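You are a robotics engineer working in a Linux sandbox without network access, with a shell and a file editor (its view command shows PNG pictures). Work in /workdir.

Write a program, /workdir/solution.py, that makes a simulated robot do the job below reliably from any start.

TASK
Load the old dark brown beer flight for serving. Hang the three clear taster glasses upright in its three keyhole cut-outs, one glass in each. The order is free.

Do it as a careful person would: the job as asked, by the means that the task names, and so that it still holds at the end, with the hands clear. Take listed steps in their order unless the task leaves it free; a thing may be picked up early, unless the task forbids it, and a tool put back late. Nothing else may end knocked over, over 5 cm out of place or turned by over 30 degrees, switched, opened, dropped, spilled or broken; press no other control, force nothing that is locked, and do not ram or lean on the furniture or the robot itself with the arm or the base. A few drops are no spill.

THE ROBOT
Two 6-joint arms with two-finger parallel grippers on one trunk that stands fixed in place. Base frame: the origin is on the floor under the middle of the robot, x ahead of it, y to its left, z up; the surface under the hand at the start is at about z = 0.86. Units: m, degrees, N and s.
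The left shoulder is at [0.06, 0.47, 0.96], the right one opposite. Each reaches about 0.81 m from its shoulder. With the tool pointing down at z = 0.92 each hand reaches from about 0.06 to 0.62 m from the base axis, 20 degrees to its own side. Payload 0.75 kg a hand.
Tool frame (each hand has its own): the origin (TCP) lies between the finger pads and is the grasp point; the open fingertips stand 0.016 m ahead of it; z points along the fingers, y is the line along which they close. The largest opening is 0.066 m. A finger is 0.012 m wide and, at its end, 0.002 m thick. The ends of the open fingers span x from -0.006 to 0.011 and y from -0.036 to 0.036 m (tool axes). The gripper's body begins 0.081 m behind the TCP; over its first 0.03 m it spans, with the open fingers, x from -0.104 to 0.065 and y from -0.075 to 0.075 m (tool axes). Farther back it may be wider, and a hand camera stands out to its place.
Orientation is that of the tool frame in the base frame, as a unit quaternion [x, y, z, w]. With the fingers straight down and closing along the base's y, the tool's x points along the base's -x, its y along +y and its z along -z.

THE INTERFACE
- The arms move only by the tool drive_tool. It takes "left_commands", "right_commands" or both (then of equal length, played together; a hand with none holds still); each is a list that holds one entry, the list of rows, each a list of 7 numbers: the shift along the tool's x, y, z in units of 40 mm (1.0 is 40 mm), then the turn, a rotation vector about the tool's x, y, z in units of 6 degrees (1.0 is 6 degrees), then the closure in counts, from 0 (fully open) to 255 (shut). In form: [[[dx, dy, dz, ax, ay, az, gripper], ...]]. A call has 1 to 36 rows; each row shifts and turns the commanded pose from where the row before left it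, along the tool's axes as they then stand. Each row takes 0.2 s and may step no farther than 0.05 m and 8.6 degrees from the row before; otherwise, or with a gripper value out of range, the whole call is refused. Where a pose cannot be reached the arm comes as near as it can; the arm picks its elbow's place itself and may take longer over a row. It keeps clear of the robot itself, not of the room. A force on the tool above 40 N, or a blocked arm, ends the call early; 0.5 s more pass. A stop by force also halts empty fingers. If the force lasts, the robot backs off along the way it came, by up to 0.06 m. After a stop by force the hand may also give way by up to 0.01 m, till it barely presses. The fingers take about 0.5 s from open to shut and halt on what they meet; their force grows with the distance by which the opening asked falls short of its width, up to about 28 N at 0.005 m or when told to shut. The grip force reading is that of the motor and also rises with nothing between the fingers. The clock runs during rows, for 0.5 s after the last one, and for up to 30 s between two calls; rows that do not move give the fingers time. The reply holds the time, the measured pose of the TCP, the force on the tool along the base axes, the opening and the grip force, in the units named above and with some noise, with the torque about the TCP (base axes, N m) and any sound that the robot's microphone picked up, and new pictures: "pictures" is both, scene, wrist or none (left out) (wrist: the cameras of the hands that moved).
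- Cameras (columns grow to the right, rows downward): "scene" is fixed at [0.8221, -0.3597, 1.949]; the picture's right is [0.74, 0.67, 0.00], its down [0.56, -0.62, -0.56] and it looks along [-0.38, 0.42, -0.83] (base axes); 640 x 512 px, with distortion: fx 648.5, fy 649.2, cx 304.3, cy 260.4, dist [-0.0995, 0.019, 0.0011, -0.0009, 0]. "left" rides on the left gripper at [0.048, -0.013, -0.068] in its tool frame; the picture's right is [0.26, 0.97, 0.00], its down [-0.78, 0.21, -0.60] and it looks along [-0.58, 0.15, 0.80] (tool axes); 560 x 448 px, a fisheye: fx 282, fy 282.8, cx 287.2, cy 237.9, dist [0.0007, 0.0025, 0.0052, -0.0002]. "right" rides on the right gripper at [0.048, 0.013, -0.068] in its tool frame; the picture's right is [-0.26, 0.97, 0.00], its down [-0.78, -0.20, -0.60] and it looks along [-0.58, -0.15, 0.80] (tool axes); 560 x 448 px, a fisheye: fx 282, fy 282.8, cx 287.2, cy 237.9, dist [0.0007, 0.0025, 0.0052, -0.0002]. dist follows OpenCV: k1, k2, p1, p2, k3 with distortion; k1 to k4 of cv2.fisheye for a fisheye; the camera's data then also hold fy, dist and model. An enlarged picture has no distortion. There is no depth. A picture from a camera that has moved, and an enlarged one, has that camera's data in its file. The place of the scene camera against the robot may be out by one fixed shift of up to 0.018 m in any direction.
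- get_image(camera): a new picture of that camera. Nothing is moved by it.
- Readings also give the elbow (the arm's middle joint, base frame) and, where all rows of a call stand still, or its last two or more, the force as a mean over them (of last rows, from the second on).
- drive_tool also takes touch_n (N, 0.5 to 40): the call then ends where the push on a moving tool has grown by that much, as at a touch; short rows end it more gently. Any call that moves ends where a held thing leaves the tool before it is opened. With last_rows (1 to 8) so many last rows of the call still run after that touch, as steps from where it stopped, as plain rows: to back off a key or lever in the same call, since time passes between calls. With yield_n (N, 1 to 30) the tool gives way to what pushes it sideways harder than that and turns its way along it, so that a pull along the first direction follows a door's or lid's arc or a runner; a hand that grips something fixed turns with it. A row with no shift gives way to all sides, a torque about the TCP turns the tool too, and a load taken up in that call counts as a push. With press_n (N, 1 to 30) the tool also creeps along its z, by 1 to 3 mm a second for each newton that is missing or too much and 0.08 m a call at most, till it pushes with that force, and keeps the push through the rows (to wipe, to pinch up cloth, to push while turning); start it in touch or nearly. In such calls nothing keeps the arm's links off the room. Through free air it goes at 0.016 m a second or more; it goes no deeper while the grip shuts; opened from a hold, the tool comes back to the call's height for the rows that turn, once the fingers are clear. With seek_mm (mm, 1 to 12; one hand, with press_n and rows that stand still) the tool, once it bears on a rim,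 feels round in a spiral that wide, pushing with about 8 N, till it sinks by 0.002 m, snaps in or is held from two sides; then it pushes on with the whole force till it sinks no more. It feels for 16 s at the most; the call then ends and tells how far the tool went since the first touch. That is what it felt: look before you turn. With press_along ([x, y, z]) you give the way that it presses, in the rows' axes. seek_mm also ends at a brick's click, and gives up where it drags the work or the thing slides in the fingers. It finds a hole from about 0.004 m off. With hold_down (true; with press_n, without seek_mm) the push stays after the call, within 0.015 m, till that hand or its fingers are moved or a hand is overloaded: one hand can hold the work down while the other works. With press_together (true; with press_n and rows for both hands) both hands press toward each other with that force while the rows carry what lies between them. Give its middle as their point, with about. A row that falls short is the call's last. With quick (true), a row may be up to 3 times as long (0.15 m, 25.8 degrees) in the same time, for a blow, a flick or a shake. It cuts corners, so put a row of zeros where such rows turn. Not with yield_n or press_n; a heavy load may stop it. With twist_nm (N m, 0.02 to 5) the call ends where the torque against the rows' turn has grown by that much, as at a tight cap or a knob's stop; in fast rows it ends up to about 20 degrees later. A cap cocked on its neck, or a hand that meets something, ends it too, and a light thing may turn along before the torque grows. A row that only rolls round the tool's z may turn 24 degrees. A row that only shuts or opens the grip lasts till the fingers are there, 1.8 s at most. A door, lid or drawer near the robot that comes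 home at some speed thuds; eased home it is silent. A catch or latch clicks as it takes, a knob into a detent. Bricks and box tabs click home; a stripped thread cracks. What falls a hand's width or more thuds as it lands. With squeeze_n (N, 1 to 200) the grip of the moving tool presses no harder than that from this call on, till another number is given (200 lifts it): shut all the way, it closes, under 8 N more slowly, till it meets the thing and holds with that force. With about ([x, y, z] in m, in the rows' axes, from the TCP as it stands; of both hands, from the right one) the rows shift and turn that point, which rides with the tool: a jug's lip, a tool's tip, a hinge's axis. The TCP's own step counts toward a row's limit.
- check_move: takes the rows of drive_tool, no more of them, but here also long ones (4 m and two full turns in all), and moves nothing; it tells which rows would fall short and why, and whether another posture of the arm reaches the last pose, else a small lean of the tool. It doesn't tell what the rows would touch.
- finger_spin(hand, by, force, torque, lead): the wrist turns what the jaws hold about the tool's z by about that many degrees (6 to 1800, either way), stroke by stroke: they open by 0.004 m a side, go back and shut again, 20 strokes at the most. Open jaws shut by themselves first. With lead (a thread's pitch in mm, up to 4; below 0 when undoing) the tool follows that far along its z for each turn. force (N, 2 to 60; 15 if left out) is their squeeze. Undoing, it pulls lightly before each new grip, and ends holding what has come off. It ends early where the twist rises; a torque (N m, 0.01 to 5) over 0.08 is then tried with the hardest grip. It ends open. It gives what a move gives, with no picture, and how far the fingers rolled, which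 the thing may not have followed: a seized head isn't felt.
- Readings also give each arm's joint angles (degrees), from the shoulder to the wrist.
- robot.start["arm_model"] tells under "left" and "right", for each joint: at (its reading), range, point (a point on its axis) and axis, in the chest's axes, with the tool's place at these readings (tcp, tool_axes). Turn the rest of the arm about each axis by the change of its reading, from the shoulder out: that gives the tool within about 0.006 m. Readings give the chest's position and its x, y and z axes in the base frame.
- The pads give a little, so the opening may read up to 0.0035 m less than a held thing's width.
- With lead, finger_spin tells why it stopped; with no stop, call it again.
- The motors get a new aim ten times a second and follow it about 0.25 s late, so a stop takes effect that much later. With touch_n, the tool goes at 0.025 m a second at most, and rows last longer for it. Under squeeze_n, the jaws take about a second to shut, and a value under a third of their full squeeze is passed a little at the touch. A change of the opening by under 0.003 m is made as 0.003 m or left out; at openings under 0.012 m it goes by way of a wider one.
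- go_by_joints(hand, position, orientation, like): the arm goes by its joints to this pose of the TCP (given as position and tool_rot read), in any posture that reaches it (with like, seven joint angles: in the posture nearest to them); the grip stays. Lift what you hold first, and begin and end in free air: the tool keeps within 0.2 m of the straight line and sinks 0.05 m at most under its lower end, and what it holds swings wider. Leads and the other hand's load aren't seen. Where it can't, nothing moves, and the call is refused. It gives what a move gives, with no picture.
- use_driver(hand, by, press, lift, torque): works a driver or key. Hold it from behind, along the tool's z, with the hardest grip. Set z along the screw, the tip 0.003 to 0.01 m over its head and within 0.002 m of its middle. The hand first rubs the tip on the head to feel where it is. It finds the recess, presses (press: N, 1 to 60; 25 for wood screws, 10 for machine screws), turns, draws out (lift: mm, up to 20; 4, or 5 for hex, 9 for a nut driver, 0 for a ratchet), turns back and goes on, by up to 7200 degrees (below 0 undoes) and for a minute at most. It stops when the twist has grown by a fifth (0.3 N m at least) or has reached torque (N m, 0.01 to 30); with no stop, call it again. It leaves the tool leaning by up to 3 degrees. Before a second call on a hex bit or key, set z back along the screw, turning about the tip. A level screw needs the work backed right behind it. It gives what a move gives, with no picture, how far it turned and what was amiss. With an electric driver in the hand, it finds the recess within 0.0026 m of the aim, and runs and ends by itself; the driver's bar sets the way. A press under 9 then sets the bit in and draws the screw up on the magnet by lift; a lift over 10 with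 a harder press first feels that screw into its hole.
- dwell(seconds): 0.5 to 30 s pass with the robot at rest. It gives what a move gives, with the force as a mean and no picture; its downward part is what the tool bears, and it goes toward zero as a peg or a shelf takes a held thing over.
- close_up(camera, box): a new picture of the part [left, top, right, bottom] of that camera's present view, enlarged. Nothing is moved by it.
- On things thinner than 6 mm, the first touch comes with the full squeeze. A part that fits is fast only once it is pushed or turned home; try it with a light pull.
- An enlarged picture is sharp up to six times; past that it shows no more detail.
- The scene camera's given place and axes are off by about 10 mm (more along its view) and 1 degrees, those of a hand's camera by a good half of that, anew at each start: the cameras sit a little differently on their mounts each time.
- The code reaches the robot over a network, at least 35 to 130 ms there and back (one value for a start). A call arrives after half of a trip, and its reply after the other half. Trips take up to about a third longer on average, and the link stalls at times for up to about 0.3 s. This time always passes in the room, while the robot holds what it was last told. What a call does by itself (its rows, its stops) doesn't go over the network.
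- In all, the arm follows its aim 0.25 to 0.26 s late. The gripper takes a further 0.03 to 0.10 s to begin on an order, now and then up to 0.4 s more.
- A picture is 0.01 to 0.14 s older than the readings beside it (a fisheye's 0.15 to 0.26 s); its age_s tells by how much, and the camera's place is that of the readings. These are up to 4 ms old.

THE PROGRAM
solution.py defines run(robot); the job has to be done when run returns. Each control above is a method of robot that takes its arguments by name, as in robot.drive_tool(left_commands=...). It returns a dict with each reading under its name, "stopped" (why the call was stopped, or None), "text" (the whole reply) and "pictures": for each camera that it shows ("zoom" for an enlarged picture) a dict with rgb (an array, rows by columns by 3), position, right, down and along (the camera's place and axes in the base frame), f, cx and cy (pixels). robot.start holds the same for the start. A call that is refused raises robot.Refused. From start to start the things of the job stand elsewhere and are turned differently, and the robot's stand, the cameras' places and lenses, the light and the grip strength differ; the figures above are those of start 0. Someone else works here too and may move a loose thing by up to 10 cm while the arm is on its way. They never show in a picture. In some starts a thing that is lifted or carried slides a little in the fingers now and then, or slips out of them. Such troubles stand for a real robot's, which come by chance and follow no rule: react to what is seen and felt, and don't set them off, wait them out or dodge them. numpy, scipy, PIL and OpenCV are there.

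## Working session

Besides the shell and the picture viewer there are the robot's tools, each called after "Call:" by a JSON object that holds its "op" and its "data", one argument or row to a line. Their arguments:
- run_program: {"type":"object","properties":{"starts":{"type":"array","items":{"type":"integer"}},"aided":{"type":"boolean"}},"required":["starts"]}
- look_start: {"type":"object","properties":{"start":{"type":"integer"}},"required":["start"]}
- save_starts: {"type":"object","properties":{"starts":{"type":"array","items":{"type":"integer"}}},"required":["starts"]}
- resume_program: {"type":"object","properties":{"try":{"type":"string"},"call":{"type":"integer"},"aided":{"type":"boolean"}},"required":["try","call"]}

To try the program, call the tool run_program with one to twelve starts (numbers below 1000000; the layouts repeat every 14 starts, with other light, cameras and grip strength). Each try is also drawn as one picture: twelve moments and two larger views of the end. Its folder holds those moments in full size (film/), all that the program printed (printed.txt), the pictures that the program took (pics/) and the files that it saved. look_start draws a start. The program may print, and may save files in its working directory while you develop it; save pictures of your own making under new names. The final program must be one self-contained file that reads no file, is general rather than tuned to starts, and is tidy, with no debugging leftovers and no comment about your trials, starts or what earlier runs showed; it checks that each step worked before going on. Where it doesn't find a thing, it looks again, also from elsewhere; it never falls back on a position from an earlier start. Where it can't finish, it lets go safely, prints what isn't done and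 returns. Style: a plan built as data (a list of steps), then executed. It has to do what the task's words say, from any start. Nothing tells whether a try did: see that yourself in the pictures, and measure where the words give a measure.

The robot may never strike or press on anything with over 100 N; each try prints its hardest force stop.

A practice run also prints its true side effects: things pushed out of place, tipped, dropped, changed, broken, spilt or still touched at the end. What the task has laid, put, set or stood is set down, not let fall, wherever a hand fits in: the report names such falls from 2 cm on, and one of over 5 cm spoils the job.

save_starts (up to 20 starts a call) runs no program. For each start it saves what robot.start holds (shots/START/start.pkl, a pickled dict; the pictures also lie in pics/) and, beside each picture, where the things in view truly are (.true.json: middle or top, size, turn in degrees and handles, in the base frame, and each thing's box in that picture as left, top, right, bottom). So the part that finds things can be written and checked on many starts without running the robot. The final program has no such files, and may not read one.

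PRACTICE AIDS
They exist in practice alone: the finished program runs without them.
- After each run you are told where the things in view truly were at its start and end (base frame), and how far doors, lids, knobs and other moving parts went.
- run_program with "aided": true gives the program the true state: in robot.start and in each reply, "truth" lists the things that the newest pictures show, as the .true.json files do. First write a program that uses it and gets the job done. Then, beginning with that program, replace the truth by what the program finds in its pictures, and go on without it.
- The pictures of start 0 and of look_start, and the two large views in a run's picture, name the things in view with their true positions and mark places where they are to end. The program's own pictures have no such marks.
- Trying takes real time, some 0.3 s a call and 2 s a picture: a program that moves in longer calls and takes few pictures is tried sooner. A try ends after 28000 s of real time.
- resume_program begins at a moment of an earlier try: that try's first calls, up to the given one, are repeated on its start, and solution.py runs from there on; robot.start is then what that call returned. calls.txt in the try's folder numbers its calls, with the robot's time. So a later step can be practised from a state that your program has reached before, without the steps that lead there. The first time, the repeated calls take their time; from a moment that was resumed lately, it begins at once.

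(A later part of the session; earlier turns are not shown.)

```bash
cd /workdir; ls; ls runs; wc -l dev/main.py; sed -n 1,420p dev/main.py
```

```text
dev
pics
runs
shots
solution.py
start0
002_start7
003_start8
004_start0
004_start1
005_start0
006_start0
009_start0
010_start0
010_start1
010_start2
010_start3
011_start0
011_start1
011_start11
011_start3
011_start4
011_start5
878 dev/main.py
"""Hang the three taster glasses in the keyholes of the old dark beer flight.

The scene camera finds the flight and the glasses. From that a list of steps is planned: which arm
takes which glass to which keyhole, and from where. Each glass is gripped from the side under its
rim and lowered into its keyhole, both guided by the hand's camera. A step that fails its check
raises Setback; the hands are then cleared, and the rest is planned from a fresh look.

A pose is a pair (position, rotation matrix) in the base frame.
"""
import functools
import itertools
from collections import namedtuple

import cv2
import numpy as np
from scipy.spatial.transform import Rotation as Rot

rad = np.radians
UP = np.array([0.0, 0.0, 1.0])
LEVEL = np.eye(3)

BENCH = 0.86
BOARD = BENCH + 0.109       # top of the flight
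SEAT = -0.0605              # foot of a hung glass, from the top of the flight
GRIP = 0.080                # TCP over the foot of a held glass
SHY = 0.003                 # TCP short of its axis, so that the open fingers have room round it
CARRY = BENCH + 0.225       # TCP height at which a held glass clears the standing ones
REACH = 0.597               # shoulder to wrist, a little short of a straight elbow
SQUEEZE = 20
ROUNDS = 12

Step = namedtuple('Step', 'action arm place heading pitch', defaults=(None,) * 4)
Fit = namedtuple('Fit', 'score p R')


class Setback(Exception):
    """A step did not go as planned."""


# ---------------------------------------------------------------------------------- geometry

def norm(v):
    return np.sqrt((v * v).sum(-1))


def unit(v):
    return v / (norm(v)[..., None] + 1e-9)


def ring(angle):
    return np.stack([np.cos(angle), np.sin(angle), 0 * angle], -1)


def turn(vector):
    return Rot.from_rotvec(vector).as_matrix()


def between(a, b):
    """The rotation vector that takes direction a to direction b."""
    axis = np.cross(a, b)
    return unit(axis) * np.arctan2(norm(axis), a @ b)


def azimuth(v):
    return np.arctan2(v[..., 1], v[..., 0])


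def tool_axes(heading, pitch):
    """Fingers along the heading, pitched down, closing level, with the camera below them."""
    z = np.cos(pitch)[..., None] * ring(heading) - np.sin(pitch)[..., None] * UP
    y = np.broadcast_to(ring(heading + np.pi / 2), z.shape)
    return np.stack([np.cross(y, z), y, z], -1)


def stance(point, heading, pitch, back=0.0, z=None):
    """The tool pose that faces a point from some way back, at its height or at z."""
    p = point - np.asarray(back)[..., None] * ring(heading)
    if z is not None:
        p[..., 2] = z
    return p, tool_axes(heading, pitch)


# ------------------------------------------------------------------------------------ vision

class View:
    """A picture with its camera. Glass is bright and old wood dark in green; fine lines are bright in grain."""

    def __init__(self, picture, shift):
        self.picture = picture
        self.eye = picture['position'] + shift
        self.axes = Rot.from_matrix(np.array([picture[k] for k in ('right', 'down', 'along')]).T).as_matrix()
        self.size = np.array(picture['rgb'].shape[1::-1])
        red, green, blue = np.moveaxis(picture['rgb'].astype(np.float32), -1, 0)
        light = (red + green + blue) / 3 + 25
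        grain = abs(cv2.Laplacian(cv2.GaussianBlur(np.log(light), (0, 0), 0.6), cv2.CV_32F))
        self.layers = {'green': (green - (red + blue) / 2) / light, 'light': np.log(light),
                       'grain': np.log(cv2.GaussianBlur(grain, (0, 0), 1) + 0.01)}

    def project(self, q):
        c = self.picture
        k = [float(v) for v in c.get('dist', np.zeros(5))]
        x, y, z = np.moveaxis(q, -1, 0)
        if c.get('model') == 'fisheye':
            r = np.hypot(x, y) + 1e-9
            t = np.arctan2(r, z)
            s = t * t
            gain = t / r * (1 + s * (k[0] + s * (k[1] + s * (k[2] + s * k[3]))))
            x, y = x * gain, y * gain
        else:
            x, y = x / np.maximum(z, 0.01), y / np.maximum(z, 0.01)
            s = x * x + y * y
            gain = 1 + s * (k[0] + s * (k[1] + s * k[4]))
            x, y = (x * gain + 2 * k[2] * x * y + k[3] * (s + 2 * x * x),
                    y * gain + 2 * k[3] * x * y + k[2] * (s + 2 * y * y))
        return x * c['f'] + c['cx'], y * c.get('fy', c['f']) + c['cy']

    def pixels(self, points):
        return np.stack(self.project((points - self.eye) @ self.axes), -1)

    def score(self, shape, p, R, gap):
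        """For each pose, how well the shape's outline parts bright from dark, gap pixels each way."""
        eye = np.einsum('nij,ni->nj', R, self.eye - p)[:, None].astype(np.float32)
        to_camera = (R.transpose(0, 2, 1) @ self.axes).astype(np.float32)
        votes = []
        for layer, contrast, *probes in shape.probes(eye, gap / self.picture['f']):
            if (layer, gap) not in self.layers:
                self.layers[layer, gap] = cv2.GaussianBlur(self.layers[layer], (0, 0), 0.6 * gap)
            bright, dark = (cv2.remap(self.layers[layer, gap], *self.project(np.float32(x - eye) @ to_camera),
                                      cv2.INTER_LINEAR, borderValue=np.nan) for x in probes)
            votes.append(np.tanh((bright - dark) / contrast))
        return np.nan_to_num(np.concatenate(votes, 1)).mean(1)

    def doubt(self, p, shift, sway=0.0, slide=0.0, spin=0.0):
        """Standard errors of a pose at p: the camera shifts and sways, the thing slides and spins."""
        rows = [np.r_[np.cross(e, p - self.eye), e] * rad(sway) for e in np.eye(3)]
        own = np.r_[np.hypot(shift, slide), np.hypot(shift, slide), shift, 0, 0, rad(spin)]
        return np.linalg.qr(np.r_[rows, np.diag(own)])[1]

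    def fit(self, shape, p, R, doubt, gaps=(12, 8, 5, 3, 2), scales=(0.4, 0.7, 1, 1, 2), taken=()):
        """The best pose near (p, R) and off the taken places, by differential evolution from coarse to fine."""
        rng, fits = np.random.default_rng(0), []
        for scale in scales:
            x = rng.normal(size=(2000, len(doubt)))
            for gap in np.repeat(gaps, 5).tolist():
                twist = scale * x @ doubt
                ps, Rs = p + twist[:, :3], turn(twist[:, 3:]) @ R
                score = self.score(shape, ps, Rs, gap) - sum(norm((ps - other)[:, :2]) < 0.03 for other in taken)
                order = np.argsort(0.004 * (x * x).sum(1) - score)[:36]
                a, b, c = x[rng.choice(order, size=(3, 280))]
                x = np.r_[x[order], a + 0.6 * (b - c) + 0.002 * gap * rng.normal(size=a.shape)]
            fits.append(Fit(score[order[0]], ps[order[0]], Rs[order[0]]))
        return max(fits, key=lambda fit: fit.score)

    def scan(self, shape, z, step, yaws, count):
        """The most promising places of a shape anywhere on a level plane."""
        grid = np.meshgrid(np.arange(0.18, 0.85, step), np.arange(-0.6, 0.6, step), yaws)
        x, y, yaw = (a.ravel() for a in grid)
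        p = np.c_[x, y, np.full(len(x), z)]
        pixels = self.pixels(p)
        shown = ((pixels > 0) & (pixels < self.size)).all(1)
        p, R = p[shown], turn(yaw[shown, None] * UP)
        gap = max(2, round(0.8 * step * self.picture['f'] / np.percentile(norm(p - self.eye), 20)))
        score = np.concatenate([self.score(shape, p[i:i + 2000], R[i:i + 2000], gap) for i in range(0, len(p), 2000)])
        for _ in range(count):
            best = score.argmax()
            yield p[best], R[best]
            score[norm(p - p[best]) < 0.05] = -1


def across(points, tangent, outward, eye):
    """The direction in which an outline is left, as seen from the eye."""
    normal = unit(np.cross(tangent, points - eye))
    return normal * np.sign((normal * outward).sum(-1, keepdims=True))


class Glass:
    """A tapered glass with its origin at its foot. It shows its rim, its wall and its thick base."""
    RADIUS, HEIGHT = 0.033, 0.105
    RIM, RIM_Z, BEAD = 0.0319, 0.1038, 0.002
    INSIDE, OUTSIDE, TAPER = 0.019, 0.021, 0.118
    BASE, BASE_Z = 0.0199, 0.0081

    def graze(self, eye, radius):
        return np.arccos(np.clip((radius + self.TAPER * eye[..., 2]) / norm(eye[..., :2]), -1, 1))

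    def wall(self, eye, radius, heights):
        """Points up both sides of the wall as the eye sees it, and the way out from them."""
        up, height = np.float32(UP), np.float32(np.tile(heights, 2))[:, None]
        side = ring(azimuth(eye) + self.graze(eye, radius) * np.repeat(np.float32([-1, 1]), len(heights)))
        wall = (radius + self.TAPER * height) * side + height * up
        return wall, across(wall, self.TAPER * side + up, side, eye)

    def probes(self, eye, gap):
        up = np.float32(UP)
        angle = np.linspace(0, 2 * np.pi, 20, endpoint=False, dtype=np.float32)
        out = ring(azimuth(eye) + angle)
        along = np.cross(up, out)
        rim = self.RIM * out + self.RIM_Z * up
        off_rim = across(rim, along, out, eye)
        wall, off_wall = self.wall(eye, self.INSIDE, np.linspace(0.015, 0.095, 8))
        far = np.float32(np.cos(angle) < np.cos(self.graze(eye, self.INSIDE)))[..., None]
        base = self.BASE * out + self.BASE_Z * far * up
        off_base = across(base, along, out, eye)
        d = gap * norm(eye - 0.05 * up)[..., None]
        yield ('green', 0.015, np.concatenate([rim, rim, wall - d * off_wall, base - d * off_base], 1),
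               np.concatenate([rim + (d + self.BEAD) * off_rim, rim - (d + self.BEAD) * off_rim,
                               wall + d * off_wall, base + d * off_base], 1))


class NearGlass(Glass):
    """From close by, the outside of the wall also shows as a fine line."""

    def probes(self, eye, gap):
        yield from super().probes(eye, gap)
        wall, off = self.wall(eye, self.OUTSIDE, np.linspace(0.008, 0.09, 12))
        off = 2 * gap * norm(wall - eye)[..., None] * off
        yield 'grain', 0.6, np.concatenate([wall, wall], 1), np.concatenate([wall + off, wall - off], 1)


class Flight:
    """The board with its origin on top of the middle keyhole and its slots open toward -x."""
    FRONT, BACK, HALF, THICK, FILLET = -0.049, 0.111, 0.150, 0.020, 0.003
    HOLES, HOLE, SLOT, NECK = (0.09, 0.0, -0.09), 0.029, 0.025, -0.017
    BOLTS, HEAD = ((-0.027, -0.133), (-0.025, 0.135), (0.091, 0.133), (0.089, -0.125)), 0.0105

    def __init__(self):
        cuts = [self.HALF] + [y + s * self.SLOT for y in self.HOLES for s in (1, -1)] + [-self.HALF]
        edges = [((self.BACK, -self.HALF), (self.BACK, self.HALF), (1, 0), 12)]
        edges += [((self.FRONT, a), (self.FRONT, b), (-1, 0), 4) for a, b in zip(cuts[::2], cuts[1::2])]
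        for s in (1, -1):
            edges += [((self.FRONT, s * self.HALF), (self.BACK, s * self.HALF), (0, s), 10)]
            edges += [((self.FRONT, y + s * self.SLOT), (self.NECK, y + s * self.SLOT), (0, -s), 3) for y in self.HOLES]
        outline = [([*p, 0], [*out, 0]) for a, b, out, n in edges for p in np.linspace(a, b, 2 * n + 1)[1::2]]
        outline += [(self.HOLE * o + (0, y, 0), -o) for y in self.HOLES for o in ring(rad(np.linspace(-100, 100, 8)))]
        heads = [(self.HEAD * o + (*bolt, 0.001), o) for bolt in self.BOLTS for o in ring(np.arange(6) * np.pi / 3)]
        self.outline, self.out = np.float32(outline).transpose(1, 0, 2)
        self.heads, self.head_out = np.float32(heads).transpose(1, 0, 2)

    def probes(self, eye, gap):
        up = np.float32(UP)
        facing = np.float32(((eye - self.outline) * self.out).sum(-1, keepdims=True) > 0)
        edge = self.outline - self.FILLET * (self.out + up) - facing * (self.THICK - 2 * self.FILLET) * up
        off_edge = across(edge, np.cross(up, self.out), self.out, eye)
        off_head = across(self.heads, np.cross(up, self.head_out), self.head_out, eye)
        d = gap * norm(edge - eye)[..., None]
        e = np.minimum(gap * norm(self.heads - eye)[..., None], 0.004)
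        yield ('green', 0.03, np.concatenate([edge + (self.FILLET + d) * off_edge, self.heads - e * off_head], 1),
               np.concatenate([edge + (self.FILLET - d) * off_edge, self.heads + e * off_head], 1))


class Fingers:
    """The outline of the open fingertips in the tool frame."""
    CORNERS = np.array([[14.3, 44.8, -10], [9.0, 33.3, 16.5], [-1.1, 32.9, 15.7], [-11.7, 35.7, -15]]) / 1000

    def __init__(self):
        edges = [(s, a * (1, s, 1), b * (1, s, 1), n) for s in (1, -1)
                 for a, b, n in zip(self.CORNERS, self.CORNERS[1:], (8, 5, 8))]
        outline = [(p, s * unit(a - b)) for s, a, b, n in edges for p in np.linspace(a, b, 2 * n + 1)[1::2]]
        self.outline, self.along = np.float32(outline).transpose(1, 0, 2)

    def probes(self, eye, gap):
        off = gap * np.cross(self.along, self.outline - eye)
        off *= (gap * norm(self.outline - eye) / norm(off))[..., None]
        yield 'light', 0.5, self.outline + off, self.outline - off


GLASS, NEAR_GLASS, FLIGHT, FINGERS = Glass(), NearGlass(), Flight(), Fingers()
# How a hung glass may lie: it shifts a little, and rocks about the top of the board.
IN_KEYHOLE = np.r_[0.003 * np.eye(6)[:3], [rad(5) * np.r_[np.cross(e, SEAT * UP), e] for e in LEVEL[:2]]]


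# -------------------------------------------------------------------------------------- arms

class Arm:
    """One arm. Its joints trail their command by friction, so paths are sent with that lag added."""

    def __init__(self, job, side):
        self.job, self.side = job, side
        self.inward = -1 if side == 'left' else 1
        model = job.state['arm_model'][side]
        shoulder, elbow, wrist = np.array(model['point'])[1::2]
        self.shoulder = shoulder + job.state['chest position']
        self.upper, self.fore, self.hand = norm(np.array([elbow - shoulder, wrist - elbow, model['tcp'] - wrist]))
        self.aim = None                     # the commanded pose, once it is known
        self.closure = 0
        self.extra_lag = np.zeros((2, 6))
        self.mount = np.zeros(3)            # true less given place of the camera, in tool axes
        self.load = None                    # foot and axis of the held glass, in the tool frame
        self.bench = BENCH                  # height of the bench as this hand last saw it

    def pose(self):
        state = self.job.state
        return np.array(state[self.side + '_position']), Rot.from_quat(state[self.side + '_tool_rot']).as_matrix()

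    def glass(self):
        """Foot and axis of the held glass."""
        p, R = self.pose()
        return p + R @ self.load[0], R @ self.load[1]

    def view(self):
        picture = self.job.robot.get_image(camera=self.side)['pictures'][self.side]
        return View(picture, self.pose()[1] @ self.mount)

    def bearing(self, p):
        return azimuth(p - self.shoulder)

    def wrist(self, pose):
        return pose[0] - self.hand * pose[1][..., 2] - self.shoulder

    def joints(self, pose):
        """Bearing and rise of the upper arm, bend of the elbow and the three wrist angles."""
        w = self.wrist(pose)
        bend = np.arccos(np.clip((norm(w) ** 2 - self.upper ** 2 - self.fore ** 2) / (2 * self.upper * self.fore), -1, 1))
        rise = (np.arctan2(w[..., 2], norm(w[..., :2]))
                + np.arctan2(self.fore * np.sin(bend), self.upper + self.fore * np.cos(bend)))
        M = np.swapaxes(tool_axes(azimuth(w), bend - rise), -1, -2) @ pose[1]
        return np.stack([azimuth(w), rise, bend, azimuth(M[..., 2]), np.arccos(np.clip(M[..., 2, 2], -1, 1)),
                         np.arctan2(M[..., 2, 1], -M[..., 2, 0])], -1)

    def place(self, q):
        fore = tool_axes(q[0], q[2] - q[1])
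        R = fore @ Rot.from_euler('ZYZ', q[3:]).as_matrix()
        elbow = self.shoulder + self.upper * tool_axes(q[0], -q[1])[:, 2]
        return elbow + self.fore * fore[:, 2] + self.hand * R[:, 2], R

    def lag(self, q):
        """How far each joint trails when it goes up and when it goes down."""
        lever = self.upper * np.cos(q[1]) + self.fore * np.cos(q[2] - q[1])
        load = 0.3 * (self.load is not None)
        return rad([[0.15, 5.2 * lever + load, 0.1, 0.3, 0.2, 0.2],
                    [-0.15, load - 0.1, -0.85, -0.3, -0.3, -0.2]]) + self.extra_lag

    def send(self, poses, **options):
        """Drive through these commanded poses. Returns whether the arm could take them all."""
        for first in range(0, len(poses), 36):
            rows, (p, R) = [], self.aim
            for p1, R1 in poses[first:first + 36]:
                spin = Rot.from_matrix(R.T @ R1).as_rotvec(degrees=True)
                rows.append(np.r_[(p1 - p) @ R / 0.04, spin / 6, self.closure].tolist())
                p, R = p1, R1
            reply = self.job.command('drive_tool', **{self.side + '_commands': [rows]}, **options)
            self.aim = None if reply['stopped'] or 'out of reach' in reply['text'] else (p, R)
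            if reply['stopped']:
                raise Setback(f"the {self.side} arm was stopped: {reply['stopped']}")
            if self.aim is None:
                return False
        return True

    def leap(self, pose):
        """Go by the joints. This also tells what the commanded pose is."""
        self.job.command('go_by_joints', hand=self.side, position=pose[0].tolist(),
                         orientation=Rot.from_matrix(pose[1]).as_quat().tolist(),
                         like=self.job.state[self.side + '_joint angles'])
        self.aim = pose

    def follow(self, path, step, learn):
        """Drive through the joint angles, in rows no longer than step. In free air, learn from the miss."""
        if self.aim is None:
            self.leap(self.pose())
        here = self.joints(self.pose())
        lag, way, rows = self.joints(self.aim) - here, np.zeros(6), []
        for a, b in zip([here] + path, path):
            (p, R), (p1, R1) = self.place(a), self.place(b)
            count = max(norm(p1 - p) / step, Rot.from_matrix(R.T @ R1).magnitude() / 0.09, abs(b - a).max() / 0.14)
            moving = abs(b - a) > rad(0.03)
            way = np.where(moving, np.sign(b - a), way)
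            before, lag = lag, np.where(moving, np.where(b > a, *self.lag(b)), lag)
            if abs(lag - before).max() > rad(0.4):
                rows.append(a + before + 0.85 * (lag - before))
            rows += list(np.linspace(a, b, int(count) + 2)[1:] + lag)
        taken = self.send([self.place(q) for q in rows + rows[-1:]])
        if norm(self.pose()[0] - self.place(path[-1])[0]) > 0.025:
            self.aim = None
            raise Setback(f'the {self.side} arm fell short')
        if learn and taken:
            surprise = rows[-1] - self.joints(self.pose()) - self.lag(path[-1])
            went = np.array([way > 0, way < 0]) & (np.arange(6) < 3)
            self.extra_lag = np.clip(self.extra_lag + 0.7 * went * surprise, -rad(0.7), rad(0.7))

    def move(self, *goals, step=0.025, within=None, free=True):
        """Straight lines through the goals; then, if asked, settle to within so much of the last."""
        path, (p, R) = [], self.pose()
        for p1, R1 in goals:
            if norm(self.wrist((p1, R1))) > REACH + 0.006:
                raise Setback(f'the {self.side} arm cannot reach that far')
            start, end = turn(-self.bearing(p) * UP) @ R, turn(-self.bearing(p1) * UP) @ R1
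            spin = Rot.from_matrix(start.T @ end).as_rotvec()
            for t in np.linspace(0, 1, int(max(1.1 * norm(p1 - p) / step, norm(spin) / 0.07)) + 2)[1:]:
                point = p + t * (p1 - p)
                path.append(self.joints((point, turn(self.bearing(point) * UP) @ start @ turn(t * spin))))
            p, R = p1, R1
        self.follow(path, step, free)
        for _ in range(5 if within else 0):
            q, miss = self.joints(self.pose()), p - self.pose()[0]
            if norm(miss * (1, 1, 0.5)) < within:
                break
            slope = np.array([self.place(q + 1e-4 * e)[0] - self.place(q)[0] for e in np.eye(6)[:3]]) / 1e-4
            change = np.linalg.solve(slope.T, miss)
            change[abs(change) * norm(slope * (1, 1, 0.5)) < 0.55 * within] = 0
            self.follow([q + np.r_[change, 0, 0, 0]], step, free)

    def carry_to(self, goal):
        """A long move at height. Where the wrist would pass its singularity, the hand dips over it."""
        here = self.pose()
        if self.joints(here)[3] * self.joints(goal)[3] < 0:
            middle = (here[0] + goal[0]) / 2
            self.move(stance(middle, self.bearing(middle), rad(50)))
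        self.move(goal)

    def jaws(self, closure):
        if self.aim is None:
            self.leap(self.pose())
        self.closure = closure
        self.send([self.aim] * 4, squeeze_n=SQUEEZE)
        return self.job.state[self.side + '_width']

    def facing(self, point, heading, pitch, back, z=None):
        """A stance, pitched less where the arm would not reach it otherwise."""
        poses = [stance(point, heading, pitch - flatter, back, z) for flatter in rad(np.arange(0, 40, 2))]
        return next((pose for pose in poses if norm(self.wrist(pose)) < REACH), poses[0])
```

```bash
cd /workdir; sed -n 420,880p dev/main.py
```

```text
        return next((pose for pose in poses if norm(self.wrist(pose)) < REACH), poses[0])

    def post(self, distance, inward, pitch, heading=None):
        """A pose high over the bench, given from the shoulder."""
        bearing = self.inward * rad(inward)
        return stance(self.shoulder + distance * ring(bearing), bearing if heading is None else heading,
                      rad(pitch), z=BENCH + 0.24)

    def park(self):
        rest = self.post(0.27, 10, 70)
        if norm(self.pose()[0] - rest[0]) > 0.03:
            self.move(rest, step=0.035)


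# ---------------------------------------------------------------------------------- planning

class Planner:
    """Chooses arms, order, headings and pitch so that the hand reaches and touches nothing else."""
    SWINGS = rad(np.arange(-87, 88, 6))
    PITCHES = (30, 25, 20, 15)
    # The hand as balls in the tool frame: centre and radius.
    BALLS = np.array([(x, s * y, z, r) for s in (1, -1) for x, y, z, r in (
        (4, 35, 11, 5), (3, 37, -8, 7), (8, 41, -28, 9), (15, 45, -55, 11), (18, 60, -96, 17),
        (18, 30, -96, 17), (46, 12, -85, 22), (0, 0, -130, 40), (0, 0, -180, 40))]) / 1000

    def __init__(self, job):
        self.job = job
        self.glasses = [tuple(p) for p in job.standing]
        self.holes = [i for i in range(3) if i not in job.filled]
        self.access = functools.cache(self.access)

    def clearance(self, pose, feet, hung):
        """The least gap between the hand and the glasses or the board. A hung glass has the fingers just over that."""
        balls = pose[0][:, None] + self.BALLS[:, :3] @ pose[1].transpose(0, 2, 1)
        gaps = [np.stack([norm(balls[..., :2] - foot[:2]) - GLASS.RADIUS, balls[..., 2] - foot[2] - GLASS.HEIGHT], -1)
                for foot in feet]
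        x, y, z = np.moveaxis((balls - self.job.flight[0]) @ self.job.flight[1], -1, 0)
        z = z - 0.004 + hung * (self.BALLS[:, 2] > -0.06)
        gaps.append(np.stack([np.maximum(FLIGHT.FRONT - x, x - FLIGHT.BACK), abs(y) - FLIGHT.HALF, z], -1))
        return np.min([norm(np.maximum(gap, 0)) - self.BALLS[:, 3] for gap in gaps], (0, 2))

    def access(self, arm, pitch, foot, feet):
        """Cost and heading of the best way to a glass at foot, with other glasses at feet."""
        foot, pitch, job = np.array(foot), rad(pitch), self.job
        heading = arm.bearing(foot) + self.SWINGS
        hung = foot[2] > BENCH + 0.02
        grip = foot + GRIP * UP
        if hung:
            low = [stance(grip, heading, pitch, back) for back in (0, 0.02, 0.04)]
            high = [stance(grip, heading, pitch, z=BOARD + GRIP + 0.012),
                    stance(grip - 0.12 * job.flight[1][:, 0], heading, pitch, z=CARRY)]
        else:
            gate = job.gate(foot, heading)
            low = [stance(grip, heading, pitch, t * gate) for t in np.linspace(0, 1, 5)]
            high = [stance(grip, heading, pitch, gate, z) for z in (BENCH + 0.15, CARRY)]
        clear = np.min([self.clearance(pose, np.array(feet), hung) for pose in low], 0)
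        stretch = np.array([norm(arm.wrist(pose)) for pose in low + high])
        q = np.degrees([arm.joints(pose) for pose in low + high])
        crook = q[..., 4].min(0)
        wanted, square = (0.02, 0.3) if hung else (0.04, np.clip(job.depth(foot) / 0.1 + 0.8, 0, 1.5))
        cost = ((4 * np.maximum(1 - clear / wanted, 0)) ** 2 + (np.maximum(stretch.max(0) - 0.57, 0) / 0.013) ** 2
                + (np.maximum(22 - crook, 0) / 4) ** 2 + (self.SWINGS / rad(25)) ** 2 + 0.3 * (self.SWINGS * arm.inward > 0)
                + square * ((heading - azimuth(job.flight[1][:, 0])) / rad(12)) ** 2)
        able = ((clear > 0.002) & (stretch.max(0) < REACH) & (stretch.min(0) > 0.15) & (crook > 11)
                & (q[..., 4].max(0) < 100) & (abs(q[..., [3, 5]]).max((0, 2)) < 160) & (np.ptp(q[..., 3], axis=0) < 170))
        cost = np.where(able, cost, np.inf)
        return cost.min(), heading[cost.argmin()]

    def transfer(self, source, target, feet, hole=None):
        """The cheapest way for one arm to take a glass to a keyhole or to a place on the bench."""
        options = []
        for arm, pitch in itertools.product(self.job.arms, self.PITCHES):
            (first, take), (second, give) = (self.access(arm, pitch, foot, feet) for foot in (source, target))
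            end = Step('stand', arm, np.array(target)) if hole is None else Step('hang', arm, hole)
            options.append((first + second + (30 - pitch) / 3,
                            [Step('fetch', arm, np.array(source), take, rad(pitch)),
                             end._replace(heading=give, pitch=rad(pitch)), Step('park', arm)]))
        return min(options, key=lambda option: option[0])

    def free_spots(self, feet):
        p, R = self.job.flight
        spots = [p + R @ (x, y, BENCH - BOARD) for x in (-0.15, -0.2) for y in np.arange(-0.24, 0.19, 0.06)]
        return [tuple(spot) for spot in spots if all(norm(spot - foot) > 0.11 for foot in feet)]

    def deliver(self, glass, hole, feet):
        """One glass into one keyhole: at one go, or else by way of a free spot on the bench."""
        seat = tuple(self.job.seat(hole))
        options = [self.transfer(glass, seat, feet, hole)]
        for spot in self.free_spots(feet) if options[0][0] > 25 else []:
            (first, bring), (second, hang) = self.transfer(glass, spot, feet), self.transfer(spot, seat, feet, hole)
            options.append((first + second + 25, bring + hang))
        return min(options, key=lambda option: option[0])

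    def plan(self):
        """The steps for as many glasses as can be hung."""
        for count in range(min(len(self.glasses), len(self.holes)), 0, -1):
            options = []
            for glasses, holes in itertools.product(*(itertools.permutations(x, count) for x in (self.glasses, self.holes))):
                feet = set(self.glasses) | {tuple(self.job.seat(hole)) for hole in self.job.filled}
                total, steps = 0, []
                for glass, hole in zip(glasses, holes):
                    feet.remove(glass)
                    cost, more = self.deliver(glass, hole, tuple(sorted(feet)))
                    total, steps = total + cost, steps + [Step('confirm')] + more
                    feet.add(tuple(self.job.seat(hole)))
                options.append((total, steps[1:]))
            total, steps = min(options, key=lambda option: option[0])
            if total < np.inf:
                return steps
        raise Setback('no glass was found that an arm can bring to a free keyhole')


# --------------------------------------------------------------------------------------- job

class Job:
    def __init__(self, robot):
        self.robot, self.state = robot, robot.start
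        self.arms = [Arm(self, side) for side in ('left', 'right')]
        self.scene_shift = None     # true less given place of the scene camera
        self.flight = None
        self.standing = []          # feet of the glasses on the bench
        self.filled = set()

    def command(self, control, **arguments):
        try:
            self.state = getattr(self.robot, control)(**arguments)
        except self.robot.Refused as refusal:
            raise Setback(f'{control} was refused: {refusal}')
        return self.state

    def seat(self, hole, flight=None, z=SEAT):
        p, R = flight or self.flight
        return p + R @ (0, FLIGHT.HOLES[hole], z)

    def depth(self, p):
        """How far a point lies behind the flight's front edge."""
        return (p - self.flight[0]) @ self.flight[1][:, 0] - FLIGHT.FRONT

    def gate(self, foot, heading):
        """How far before a glass the hand comes down. Among the things at the back it stays low."""
        slope = np.maximum(ring(heading) @ self.flight[1][:, 0], 0.5)
        return np.maximum(0.075, (self.depth(foot) + 0.14) / slope)

    def note_flight(self, fit):
        self.flight = np.r_[fit.p[:2], BOARD], turn(azimuth(fit.R[:, 0]) * UP)

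    # Looking

    def scene(self, round_point=None, view=None):
        """A scene picture, or a close-up round a point of the given one."""
        shift = np.zeros(3) if self.scene_shift is None else self.scene_shift
        if round_point is None:
            return View(self.robot.get_image(camera='scene')['pictures']['scene'], shift)
        half = np.array([1.25, 1]) * 0.09 * view.picture['f'] / norm(round_point - view.eye)
        middle = np.clip(view.pixels(round_point), half, view.size - half)
        box = np.r_[middle - half, middle + half].round().astype(int).tolist()
        return View(self.robot.close_up(camera='scene', box=box)['pictures']['zoom'], shift)

    def views(self):
        """The scene picture first, then pictures from the hands at other places."""
        yield self.scene()
        for arm in self.arms:
            for post in ((0.34, 30, 70), (0.42, 65, 70)):
                arm.move(arm.post(*post, heading=0.0))
                view = arm.view()
                arm.park()
                yield view

    def find_flight(self, view):
        fits = [view.fit(FLIGHT, p, R, view.doubt(p, 0.01, 0.7, 0.006, 4), (4, 3, 2), (1,))
                for p, R in view.scan(FLIGHT, BOARD, 0.012, rad(np.arange(-40, 41, 10)), 3)]
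        best = max(fits, key=lambda fit: fit.score)
        return best if best.score > 0.5 else None

    def find_glasses(self, view, found):
        """Add the standing glasses of this view to those already found."""
        for p, R in view.scan(GLASS, BENCH, 0.005, [0.0], 8):
            taken = found + [self.seat(hole) for hole in self.filled]
            if len(taken) >= 3 or any(norm((p - foot)[:2]) < 0.03 for foot in taken):
                continue
            close = view if view.picture.get('model') == 'fisheye' else self.scene(p + 0.05 * UP, view)
            fit = close.fit(GLASS, p, R, close.doubt(p, 0.008, 0.5), (8, 5, 3), (1, 1))
            ray = fit.p - close.eye
            p = close.eye + ray * (BENCH - close.eye[2]) / ray[2]
            if fit.score > 0.42 and all(norm((p - foot)[:2]) > 0.055 for foot in taken):
                found.append(p)

    def hangs(self, view, hole):
        """Whether a close-up of this scene picture shows a glass in the keyhole."""
        seat = self.seat(hole)
        fit = self.scene(seat + 0.06 * UP, view).fit(GLASS, seat, LEVEL, IN_KEYHOLE, (8, 5, 3), (1, 1))
        return fit.score > 0.42

    def survey(self):
        """Find the flight, the glasses that hang in it and those that are still to be hung."""
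        flight, found = None, []
        for view in self.views():
            if not flight:
                flight = self.find_flight(view)
                if flight:
                    self.note_flight(flight)
                if flight and view.picture.get('model') != 'fisheye':
                    [self.hangs(view, hole) for hole in range(3)]
            self.find_glasses(view, found)
            if flight and len(found) + len(self.filled) >= 3:
                break
        if not flight:
            raise Setback('the old flight was not found')
        self.standing = found

    def calibrate(self):
        """Place each hand's camera by its fingertips, and the scene camera by the hands' view of the flight."""
        for arm in self.arms:
            arm.leap(arm.post(0.27, 10, 70))
        rough, seen = self.find_flight(self.scene()), []
        for arm in self.arms:
            for post in ((0.41, 58, 88), (0.47, 55, 88), (0.45, 70, 80)):
                arm.move(arm.post(*post, heading=rad(10) * arm.inward), step=0.035)
                p, R = arm.pose()
                tips = arm.view().fit(FINGERS, p, R, 0.005 * np.eye(6)[:3], (10, 6, 3, 2, 1.5))
                if tips.score > 0.65:
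                    arm.mount = arm.mount + (p - tips.p) @ R
                    break
            else:
                raise Setback(f'the {arm.side} camera does not show its fingertips')
            if rough:
                view = arm.view()
                seen.append(view.fit(FLIGHT, rough.p, rough.R, view.doubt(rough.p, 0.008, 1.5, 0.02, 1.5)))
            arm.park()
        seen = [np.r_[fit.p[:2], BOARD] - rough.p for fit in seen if fit.score > 0.25]
        self.scene_shift = np.mean(seen, 0) if seen else np.zeros(3)

    def see_glass(self, arm, foot, slide, limit):
        view = arm.view()
        others = [other for other in self.standing if norm((other - foot)[:2]) > 0.05]
        fit = view.fit(NEAR_GLASS, foot, LEVEL, view.doubt(foot, 0.004, 2.5, slide), taken=others)
        if fit.score < 0.3 or norm((fit.p - foot)[:2]) > limit or fit.R[2, 2] < np.cos(rad(15)):
            raise Setback('the glass is not where it was')
        return fit

    def see_load(self, arm):
        """Measure how the glass lies in the fingers. Returns the picture."""
        view, (p, R), (foot, axis) = arm.view(), arm.pose(), arm.glass()
        doubt = np.r_[[np.r_[np.cross(e, foot - p), e] * rad(s) for e, s in zip(R.T, (2, 5, 2))], 0.003 * np.eye(6)[:3]]
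        fit = view.fit(NEAR_GLASS, foot, turn(between(UP, axis)), doubt, scales=(0.4, 0.7, 1, 2, 3))
        seen = np.array([fit.p - p, fit.R[:, 2]]) @ R
        gripped = arm.closure and self.state[arm.side + '_width'] > 0.04
        if fit.score > 0.25 and norm(np.cross(*seen)) < 0.025:
            same = norm(seen[0] - arm.load[0]) < 0.003 and norm(seen[1] - arm.load[1]) < 0.05
            arm.load = (seen + arm.load) / 2 if same else seen
        elif not gripped:
            arm.load = None
            raise Setback('the glass is no longer in the fingers')
        return view

    def check_load(self, arm, pitch):
        """Make sure that the glass is still held well. Returns the picture."""
        view = self.see_load(arm)
        foot, axis = arm.load
        if abs(GRIP + 0.002 + foot @ axis) > 0.012 or norm(between(tool_axes(0.0, pitch) @ axis, UP)) > rad(13):
            raise Setback('the glass has slid in the fingers')
        return view

    def see_flight(self, view, flight, slide, need):
        fit = view.fit(FLIGHT, *flight, view.doubt(flight[0], slide / 2, 120 * slide, slide, 60 * slide))
        if fit.score < need or norm(fit.p - flight[0]) > 0.04:
            raise Setback('the flight is not where it was')
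        return fit.p, fit.R

    # Steps

    def confirm(self, step):
        before = [self.flight[0]] + self.standing
        self.survey()
        after = [self.flight[0]] + self.standing
        if len(before) != len(after) or any(min(norm(p - np.array(before))) > 0.025 for p in after):
            raise Setback('something has been moved')

    def park(self, step):
        step.arm.park()

    def take(self, step, fit, stages):
        """Close in on a glass, with a look at each stage, and grip it."""
        arm, heading, pitch = step.arm, step.heading, step.pitch
        for back, height, lean in stages:
            arm.move(arm.facing(fit.p + height * fit.R[:, 2], heading, lean, back), step=0.012,
                     within=0.001 if back < 0.04 else 0.004)
            fit = self.see_glass(arm, fit.p, 0.002, 0.025)
        for tries in range(4):
            grip = stance(fit.p + GRIP * fit.R[:, 2], heading, pitch, SHY)
            if norm((grip[0] - arm.pose()[0]) * (1, 1, 0.6)) < 0.002:
                break
            arm.move(grip, step=0.005, within=0.001 if tries else None)
            fit = self.see_glass(arm, fit.p, 0.0, 0.015)
        p, R = arm.pose()
        arm.load = np.array([fit.p - p, fit.R[:, 2]]) @ R
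        if not 0.05 < arm.jaws(255) < 0.0655:
            raise Setback('the fingers did not close on the glass')
        self.see_load(arm)

    def fetch(self, step):
        _, arm, foot, heading, pitch = step
        gate = self.gate(foot, heading)
        arm.move(arm.facing(foot, heading, rad(58), gate, BENCH + 0.2))
        fit = self.see_glass(arm, foot, 0.012, 0.04)
        stages = [(gate, 0.16, rad(48)), (gate, 0.13, pitch + rad(5)), (gate, 0.1, pitch), (gate - 0.01, GRIP, pitch)]
        self.take(step, fit, stages + [(back, GRIP, pitch) for back in (0.11, 0.065, 0.03) if back < gate - 0.025])
        self.standing = [other for other in self.standing if norm(other - foot) > 0.04]
        p, arm.bench = arm.pose()[0], arm.glass()[0][2]
        for back, z in ((0, p[2] + 0.012), (gate - 0.075, p[2] + 0.025), (gate, CARRY)):
            arm.move(stance(p, heading, pitch, back, z), step=0.015 if z == CARRY else 0.008)
            self.check_load(arm, pitch)

    def holding(self, step, foot, axis=UP):
        """The tool pose that has the held glass upright with its foot at this point."""
        arm = step.arm
        for flatter in rad(np.arange(0, 7, 0.5)):
            R = tool_axes(step.heading, step.pitch)
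            R = turn(between(R @ arm.load[1], axis)) @ R @ turn([0, -flatter, 0])
            pose = foot - R @ arm.load[0], R
            if norm(arm.wrist(pose)) < REACH:
                break
        return pose

    def over(self, step, flight, back, z):
        """The tool pose that has the foot of the glass this far before its keyhole and over the board."""
        return self.holding(step, self.seat(step.place, flight, z) - back * flight[1][:, 0], flight[1][:, 2])

    def off_seat(self, step, flight):
        return (step.arm.glass()[0] - self.seat(step.place, flight)) @ flight[1]

    def hang(self, step):
        arm, flight = step.arm, self.flight
        arm.carry_to(self.over(step, flight, 0.14, CARRY - GRIP - BOARD))
        self.check_load(arm, step.pitch)
        fit = self.find_flight(self.scene())
        if fit and norm((fit.p - flight[0])[:2]) > 0.02:
            self.note_flight(fit)
            raise Setback('the flight has been moved')
        for back, z, slide in ((0.12, 0.02, 0.01), (0.085, 0.016, 0.003)):
            arm.move(self.over(step, flight, back, z), step=0.012, within=0.004)
            flight = self.see_flight(self.check_load(arm, step.pitch), flight, slide, 0.15)
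        arm.move(self.over(step, flight, 0.02, 0.013), step=0.01)
        for _ in range(3):
            arm.move(self.over(step, flight, 0, 0.008), step=0.006, within=0.001)
            self.check_load(arm, step.pitch)
            if norm(self.off_seat(step, flight)[:2]) < 0.003:
                break
        self.lower(step, flight)
        self.inspect(step, flight)
        self.filled.add(step.place)

    def lower(self, step, flight):
        """Lower the glass in its keyhole until it, or the fingertips, all but touch; then let go."""
        arm = step.arm
        arm.move(self.over(step, flight, 0, -0.03), step=0.006, within=0.0015)
        for _ in range(3):
            self.see_load(arm)
            z = max(SEAT + 0.002, 0.019 + arm.load[0] @ arm.load[1])
            if self.off_seat(step, flight)[2] < z - SEAT + 0.003:
                break
            arm.move(self.over(step, flight, 0, z), step=0.004, free=False)
        miss = self.off_seat(step, flight)
        if miss[2] > 0.016 or norm(miss[:2]) > 0.012:
            raise Setback('the glass did not go down into its keyhole')
        self.let_go(arm)

    def inspect(self, step, flight):
        """Look at the hung glass from above. Returns how it and the flight lie."""
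        arm = step.arm
        arm.move(arm.facing(self.seat(step.place), step.heading, rad(52), 0.17, CARRY), step=0.02)
        view = arm.view()
        flight = self.see_flight(view, flight, 0.006, 0.3)
        seat = self.seat(step.place, flight)
        fit = view.fit(NEAR_GLASS, seat, flight[1], IN_KEYHOLE)
        if fit.score < 0.3 or norm(fit.p - seat) > 0.02:
            raise Setback('the glass is not seen in its keyhole')
        return fit, flight

    def stand(self, step):
        arm = step.arm
        spot = np.r_[step.place[:2], arm.bench]
        if arm.glass()[0][2] > BENCH + 0.05:
            arm.carry_to(self.holding(step, spot + (CARRY - GRIP - BENCH) * UP))
            self.see_load(arm)
            arm.move(self.holding(step, spot + 0.06 * UP), step=0.012)
        for height in (0.012, -0.004):
            self.see_load(arm)
            arm.move(self.holding(step, spot + height * UP), step=0.012 if height > 0 else 0.004, free=height > 0)
        self.let_go(arm)
        self.standing.append(step.place)

    def let_go(self, arm):
        """Open, centre the fingers on a narrow part of the glass, draw them out, and rise."""
        arm.jaws(0)
        self.see_load(arm)
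        (p, R), (foot, axis) = arm.pose(), arm.glass()
        height, back = (p - foot) @ axis, -ring(azimuth(R[:, 2]))
        middle = foot + (GRIP if height > GRIP + 0.004 else height) * axis
        middle += (p - middle) @ back * back
        if norm(middle - p) > 0.001:
            arm.move((middle, R), step=0.004, within=0.001, free=False)
        arm.move((middle + 0.015 * back + 0.001 * UP, R), (middle + 0.045 * back + 0.004 * UP, R), step=0.005, free=False)
        self.see_glass(arm, foot, 0.004, 0.025)
        arm.load = None
        self.rise(arm)

    def rise(self, arm):
        p, R = arm.pose()
        heading = azimuth(R[:, 2])
        out = p - (self.gate(p, heading) - 0.075) * ring(heading)
        top = np.r_[(out - 0.03 * ring(heading))[:2], CARRY]
        if p[2] < BOARD:
            arm.move((out, R), (top, R), step=0.015)
        elif p[2] < CARRY - 0.02:
            arm.move((np.r_[(p - 0.06 * ring(heading))[:2], CARRY], R), step=0.015)

    def put_down(self, arm):
        """Stand the held glass on the bench: right below if it is still low, or else on a free spot."""
        (p, R), (foot, _) = arm.pose(), arm.glass()
        if foot[2] < BENCH + 0.03:
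            return self.stand(Step('stand', arm, np.r_[foot[:2], BENCH], azimuth(R[:, 2]), rad(30)))
        arm.move((p + max(BOARD + 0.03 - foot[2], 0) * UP, R), step=0.01)
        arm.move((arm.pose()[0] - max(self.depth(foot) + 0.09, 0) * self.flight[1][:, 0], R), step=0.015)
        planner, feet = Planner(self), tuple(map(tuple, self.standing))
        _, heading, spot = min((*planner.access(arm, 30, spot, feet), spot) for spot in planner.free_spots(feet))
        self.stand(Step('stand', arm, np.array(spot), heading, rad(30)))

    def clear_hands(self):
        """After a setback: stand a held glass on the bench, and take both arms out of the way."""
        for arm in self.arms:
            if arm.load is not None:
                self.see_load(arm)
                if not arm.closure:
                    arm.jaws(255)
                self.put_down(arm)
            elif self.flight:
                if arm.closure:
                    arm.jaws(0)
                self.rise(arm)
            arm.park()


def run(robot):
    job = Job(robot)
    for _ in range(ROUNDS):
        try:
            if job.scene_shift is None:
                job.calibrate()
            job.clear_hands()
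            if len(job.filled) == 3:
                print('Done: a glass hangs in each of the three keyholes.')
                return
            job.survey()
            for step in Planner(job).plan():
                getattr(job, step.action)(step)
        except Setback as setback:
            print(f'Looking again, because {setback}.')
    print(f'Not done: {3 - len(job.filled)} of the three keyholes got no glass.')
```

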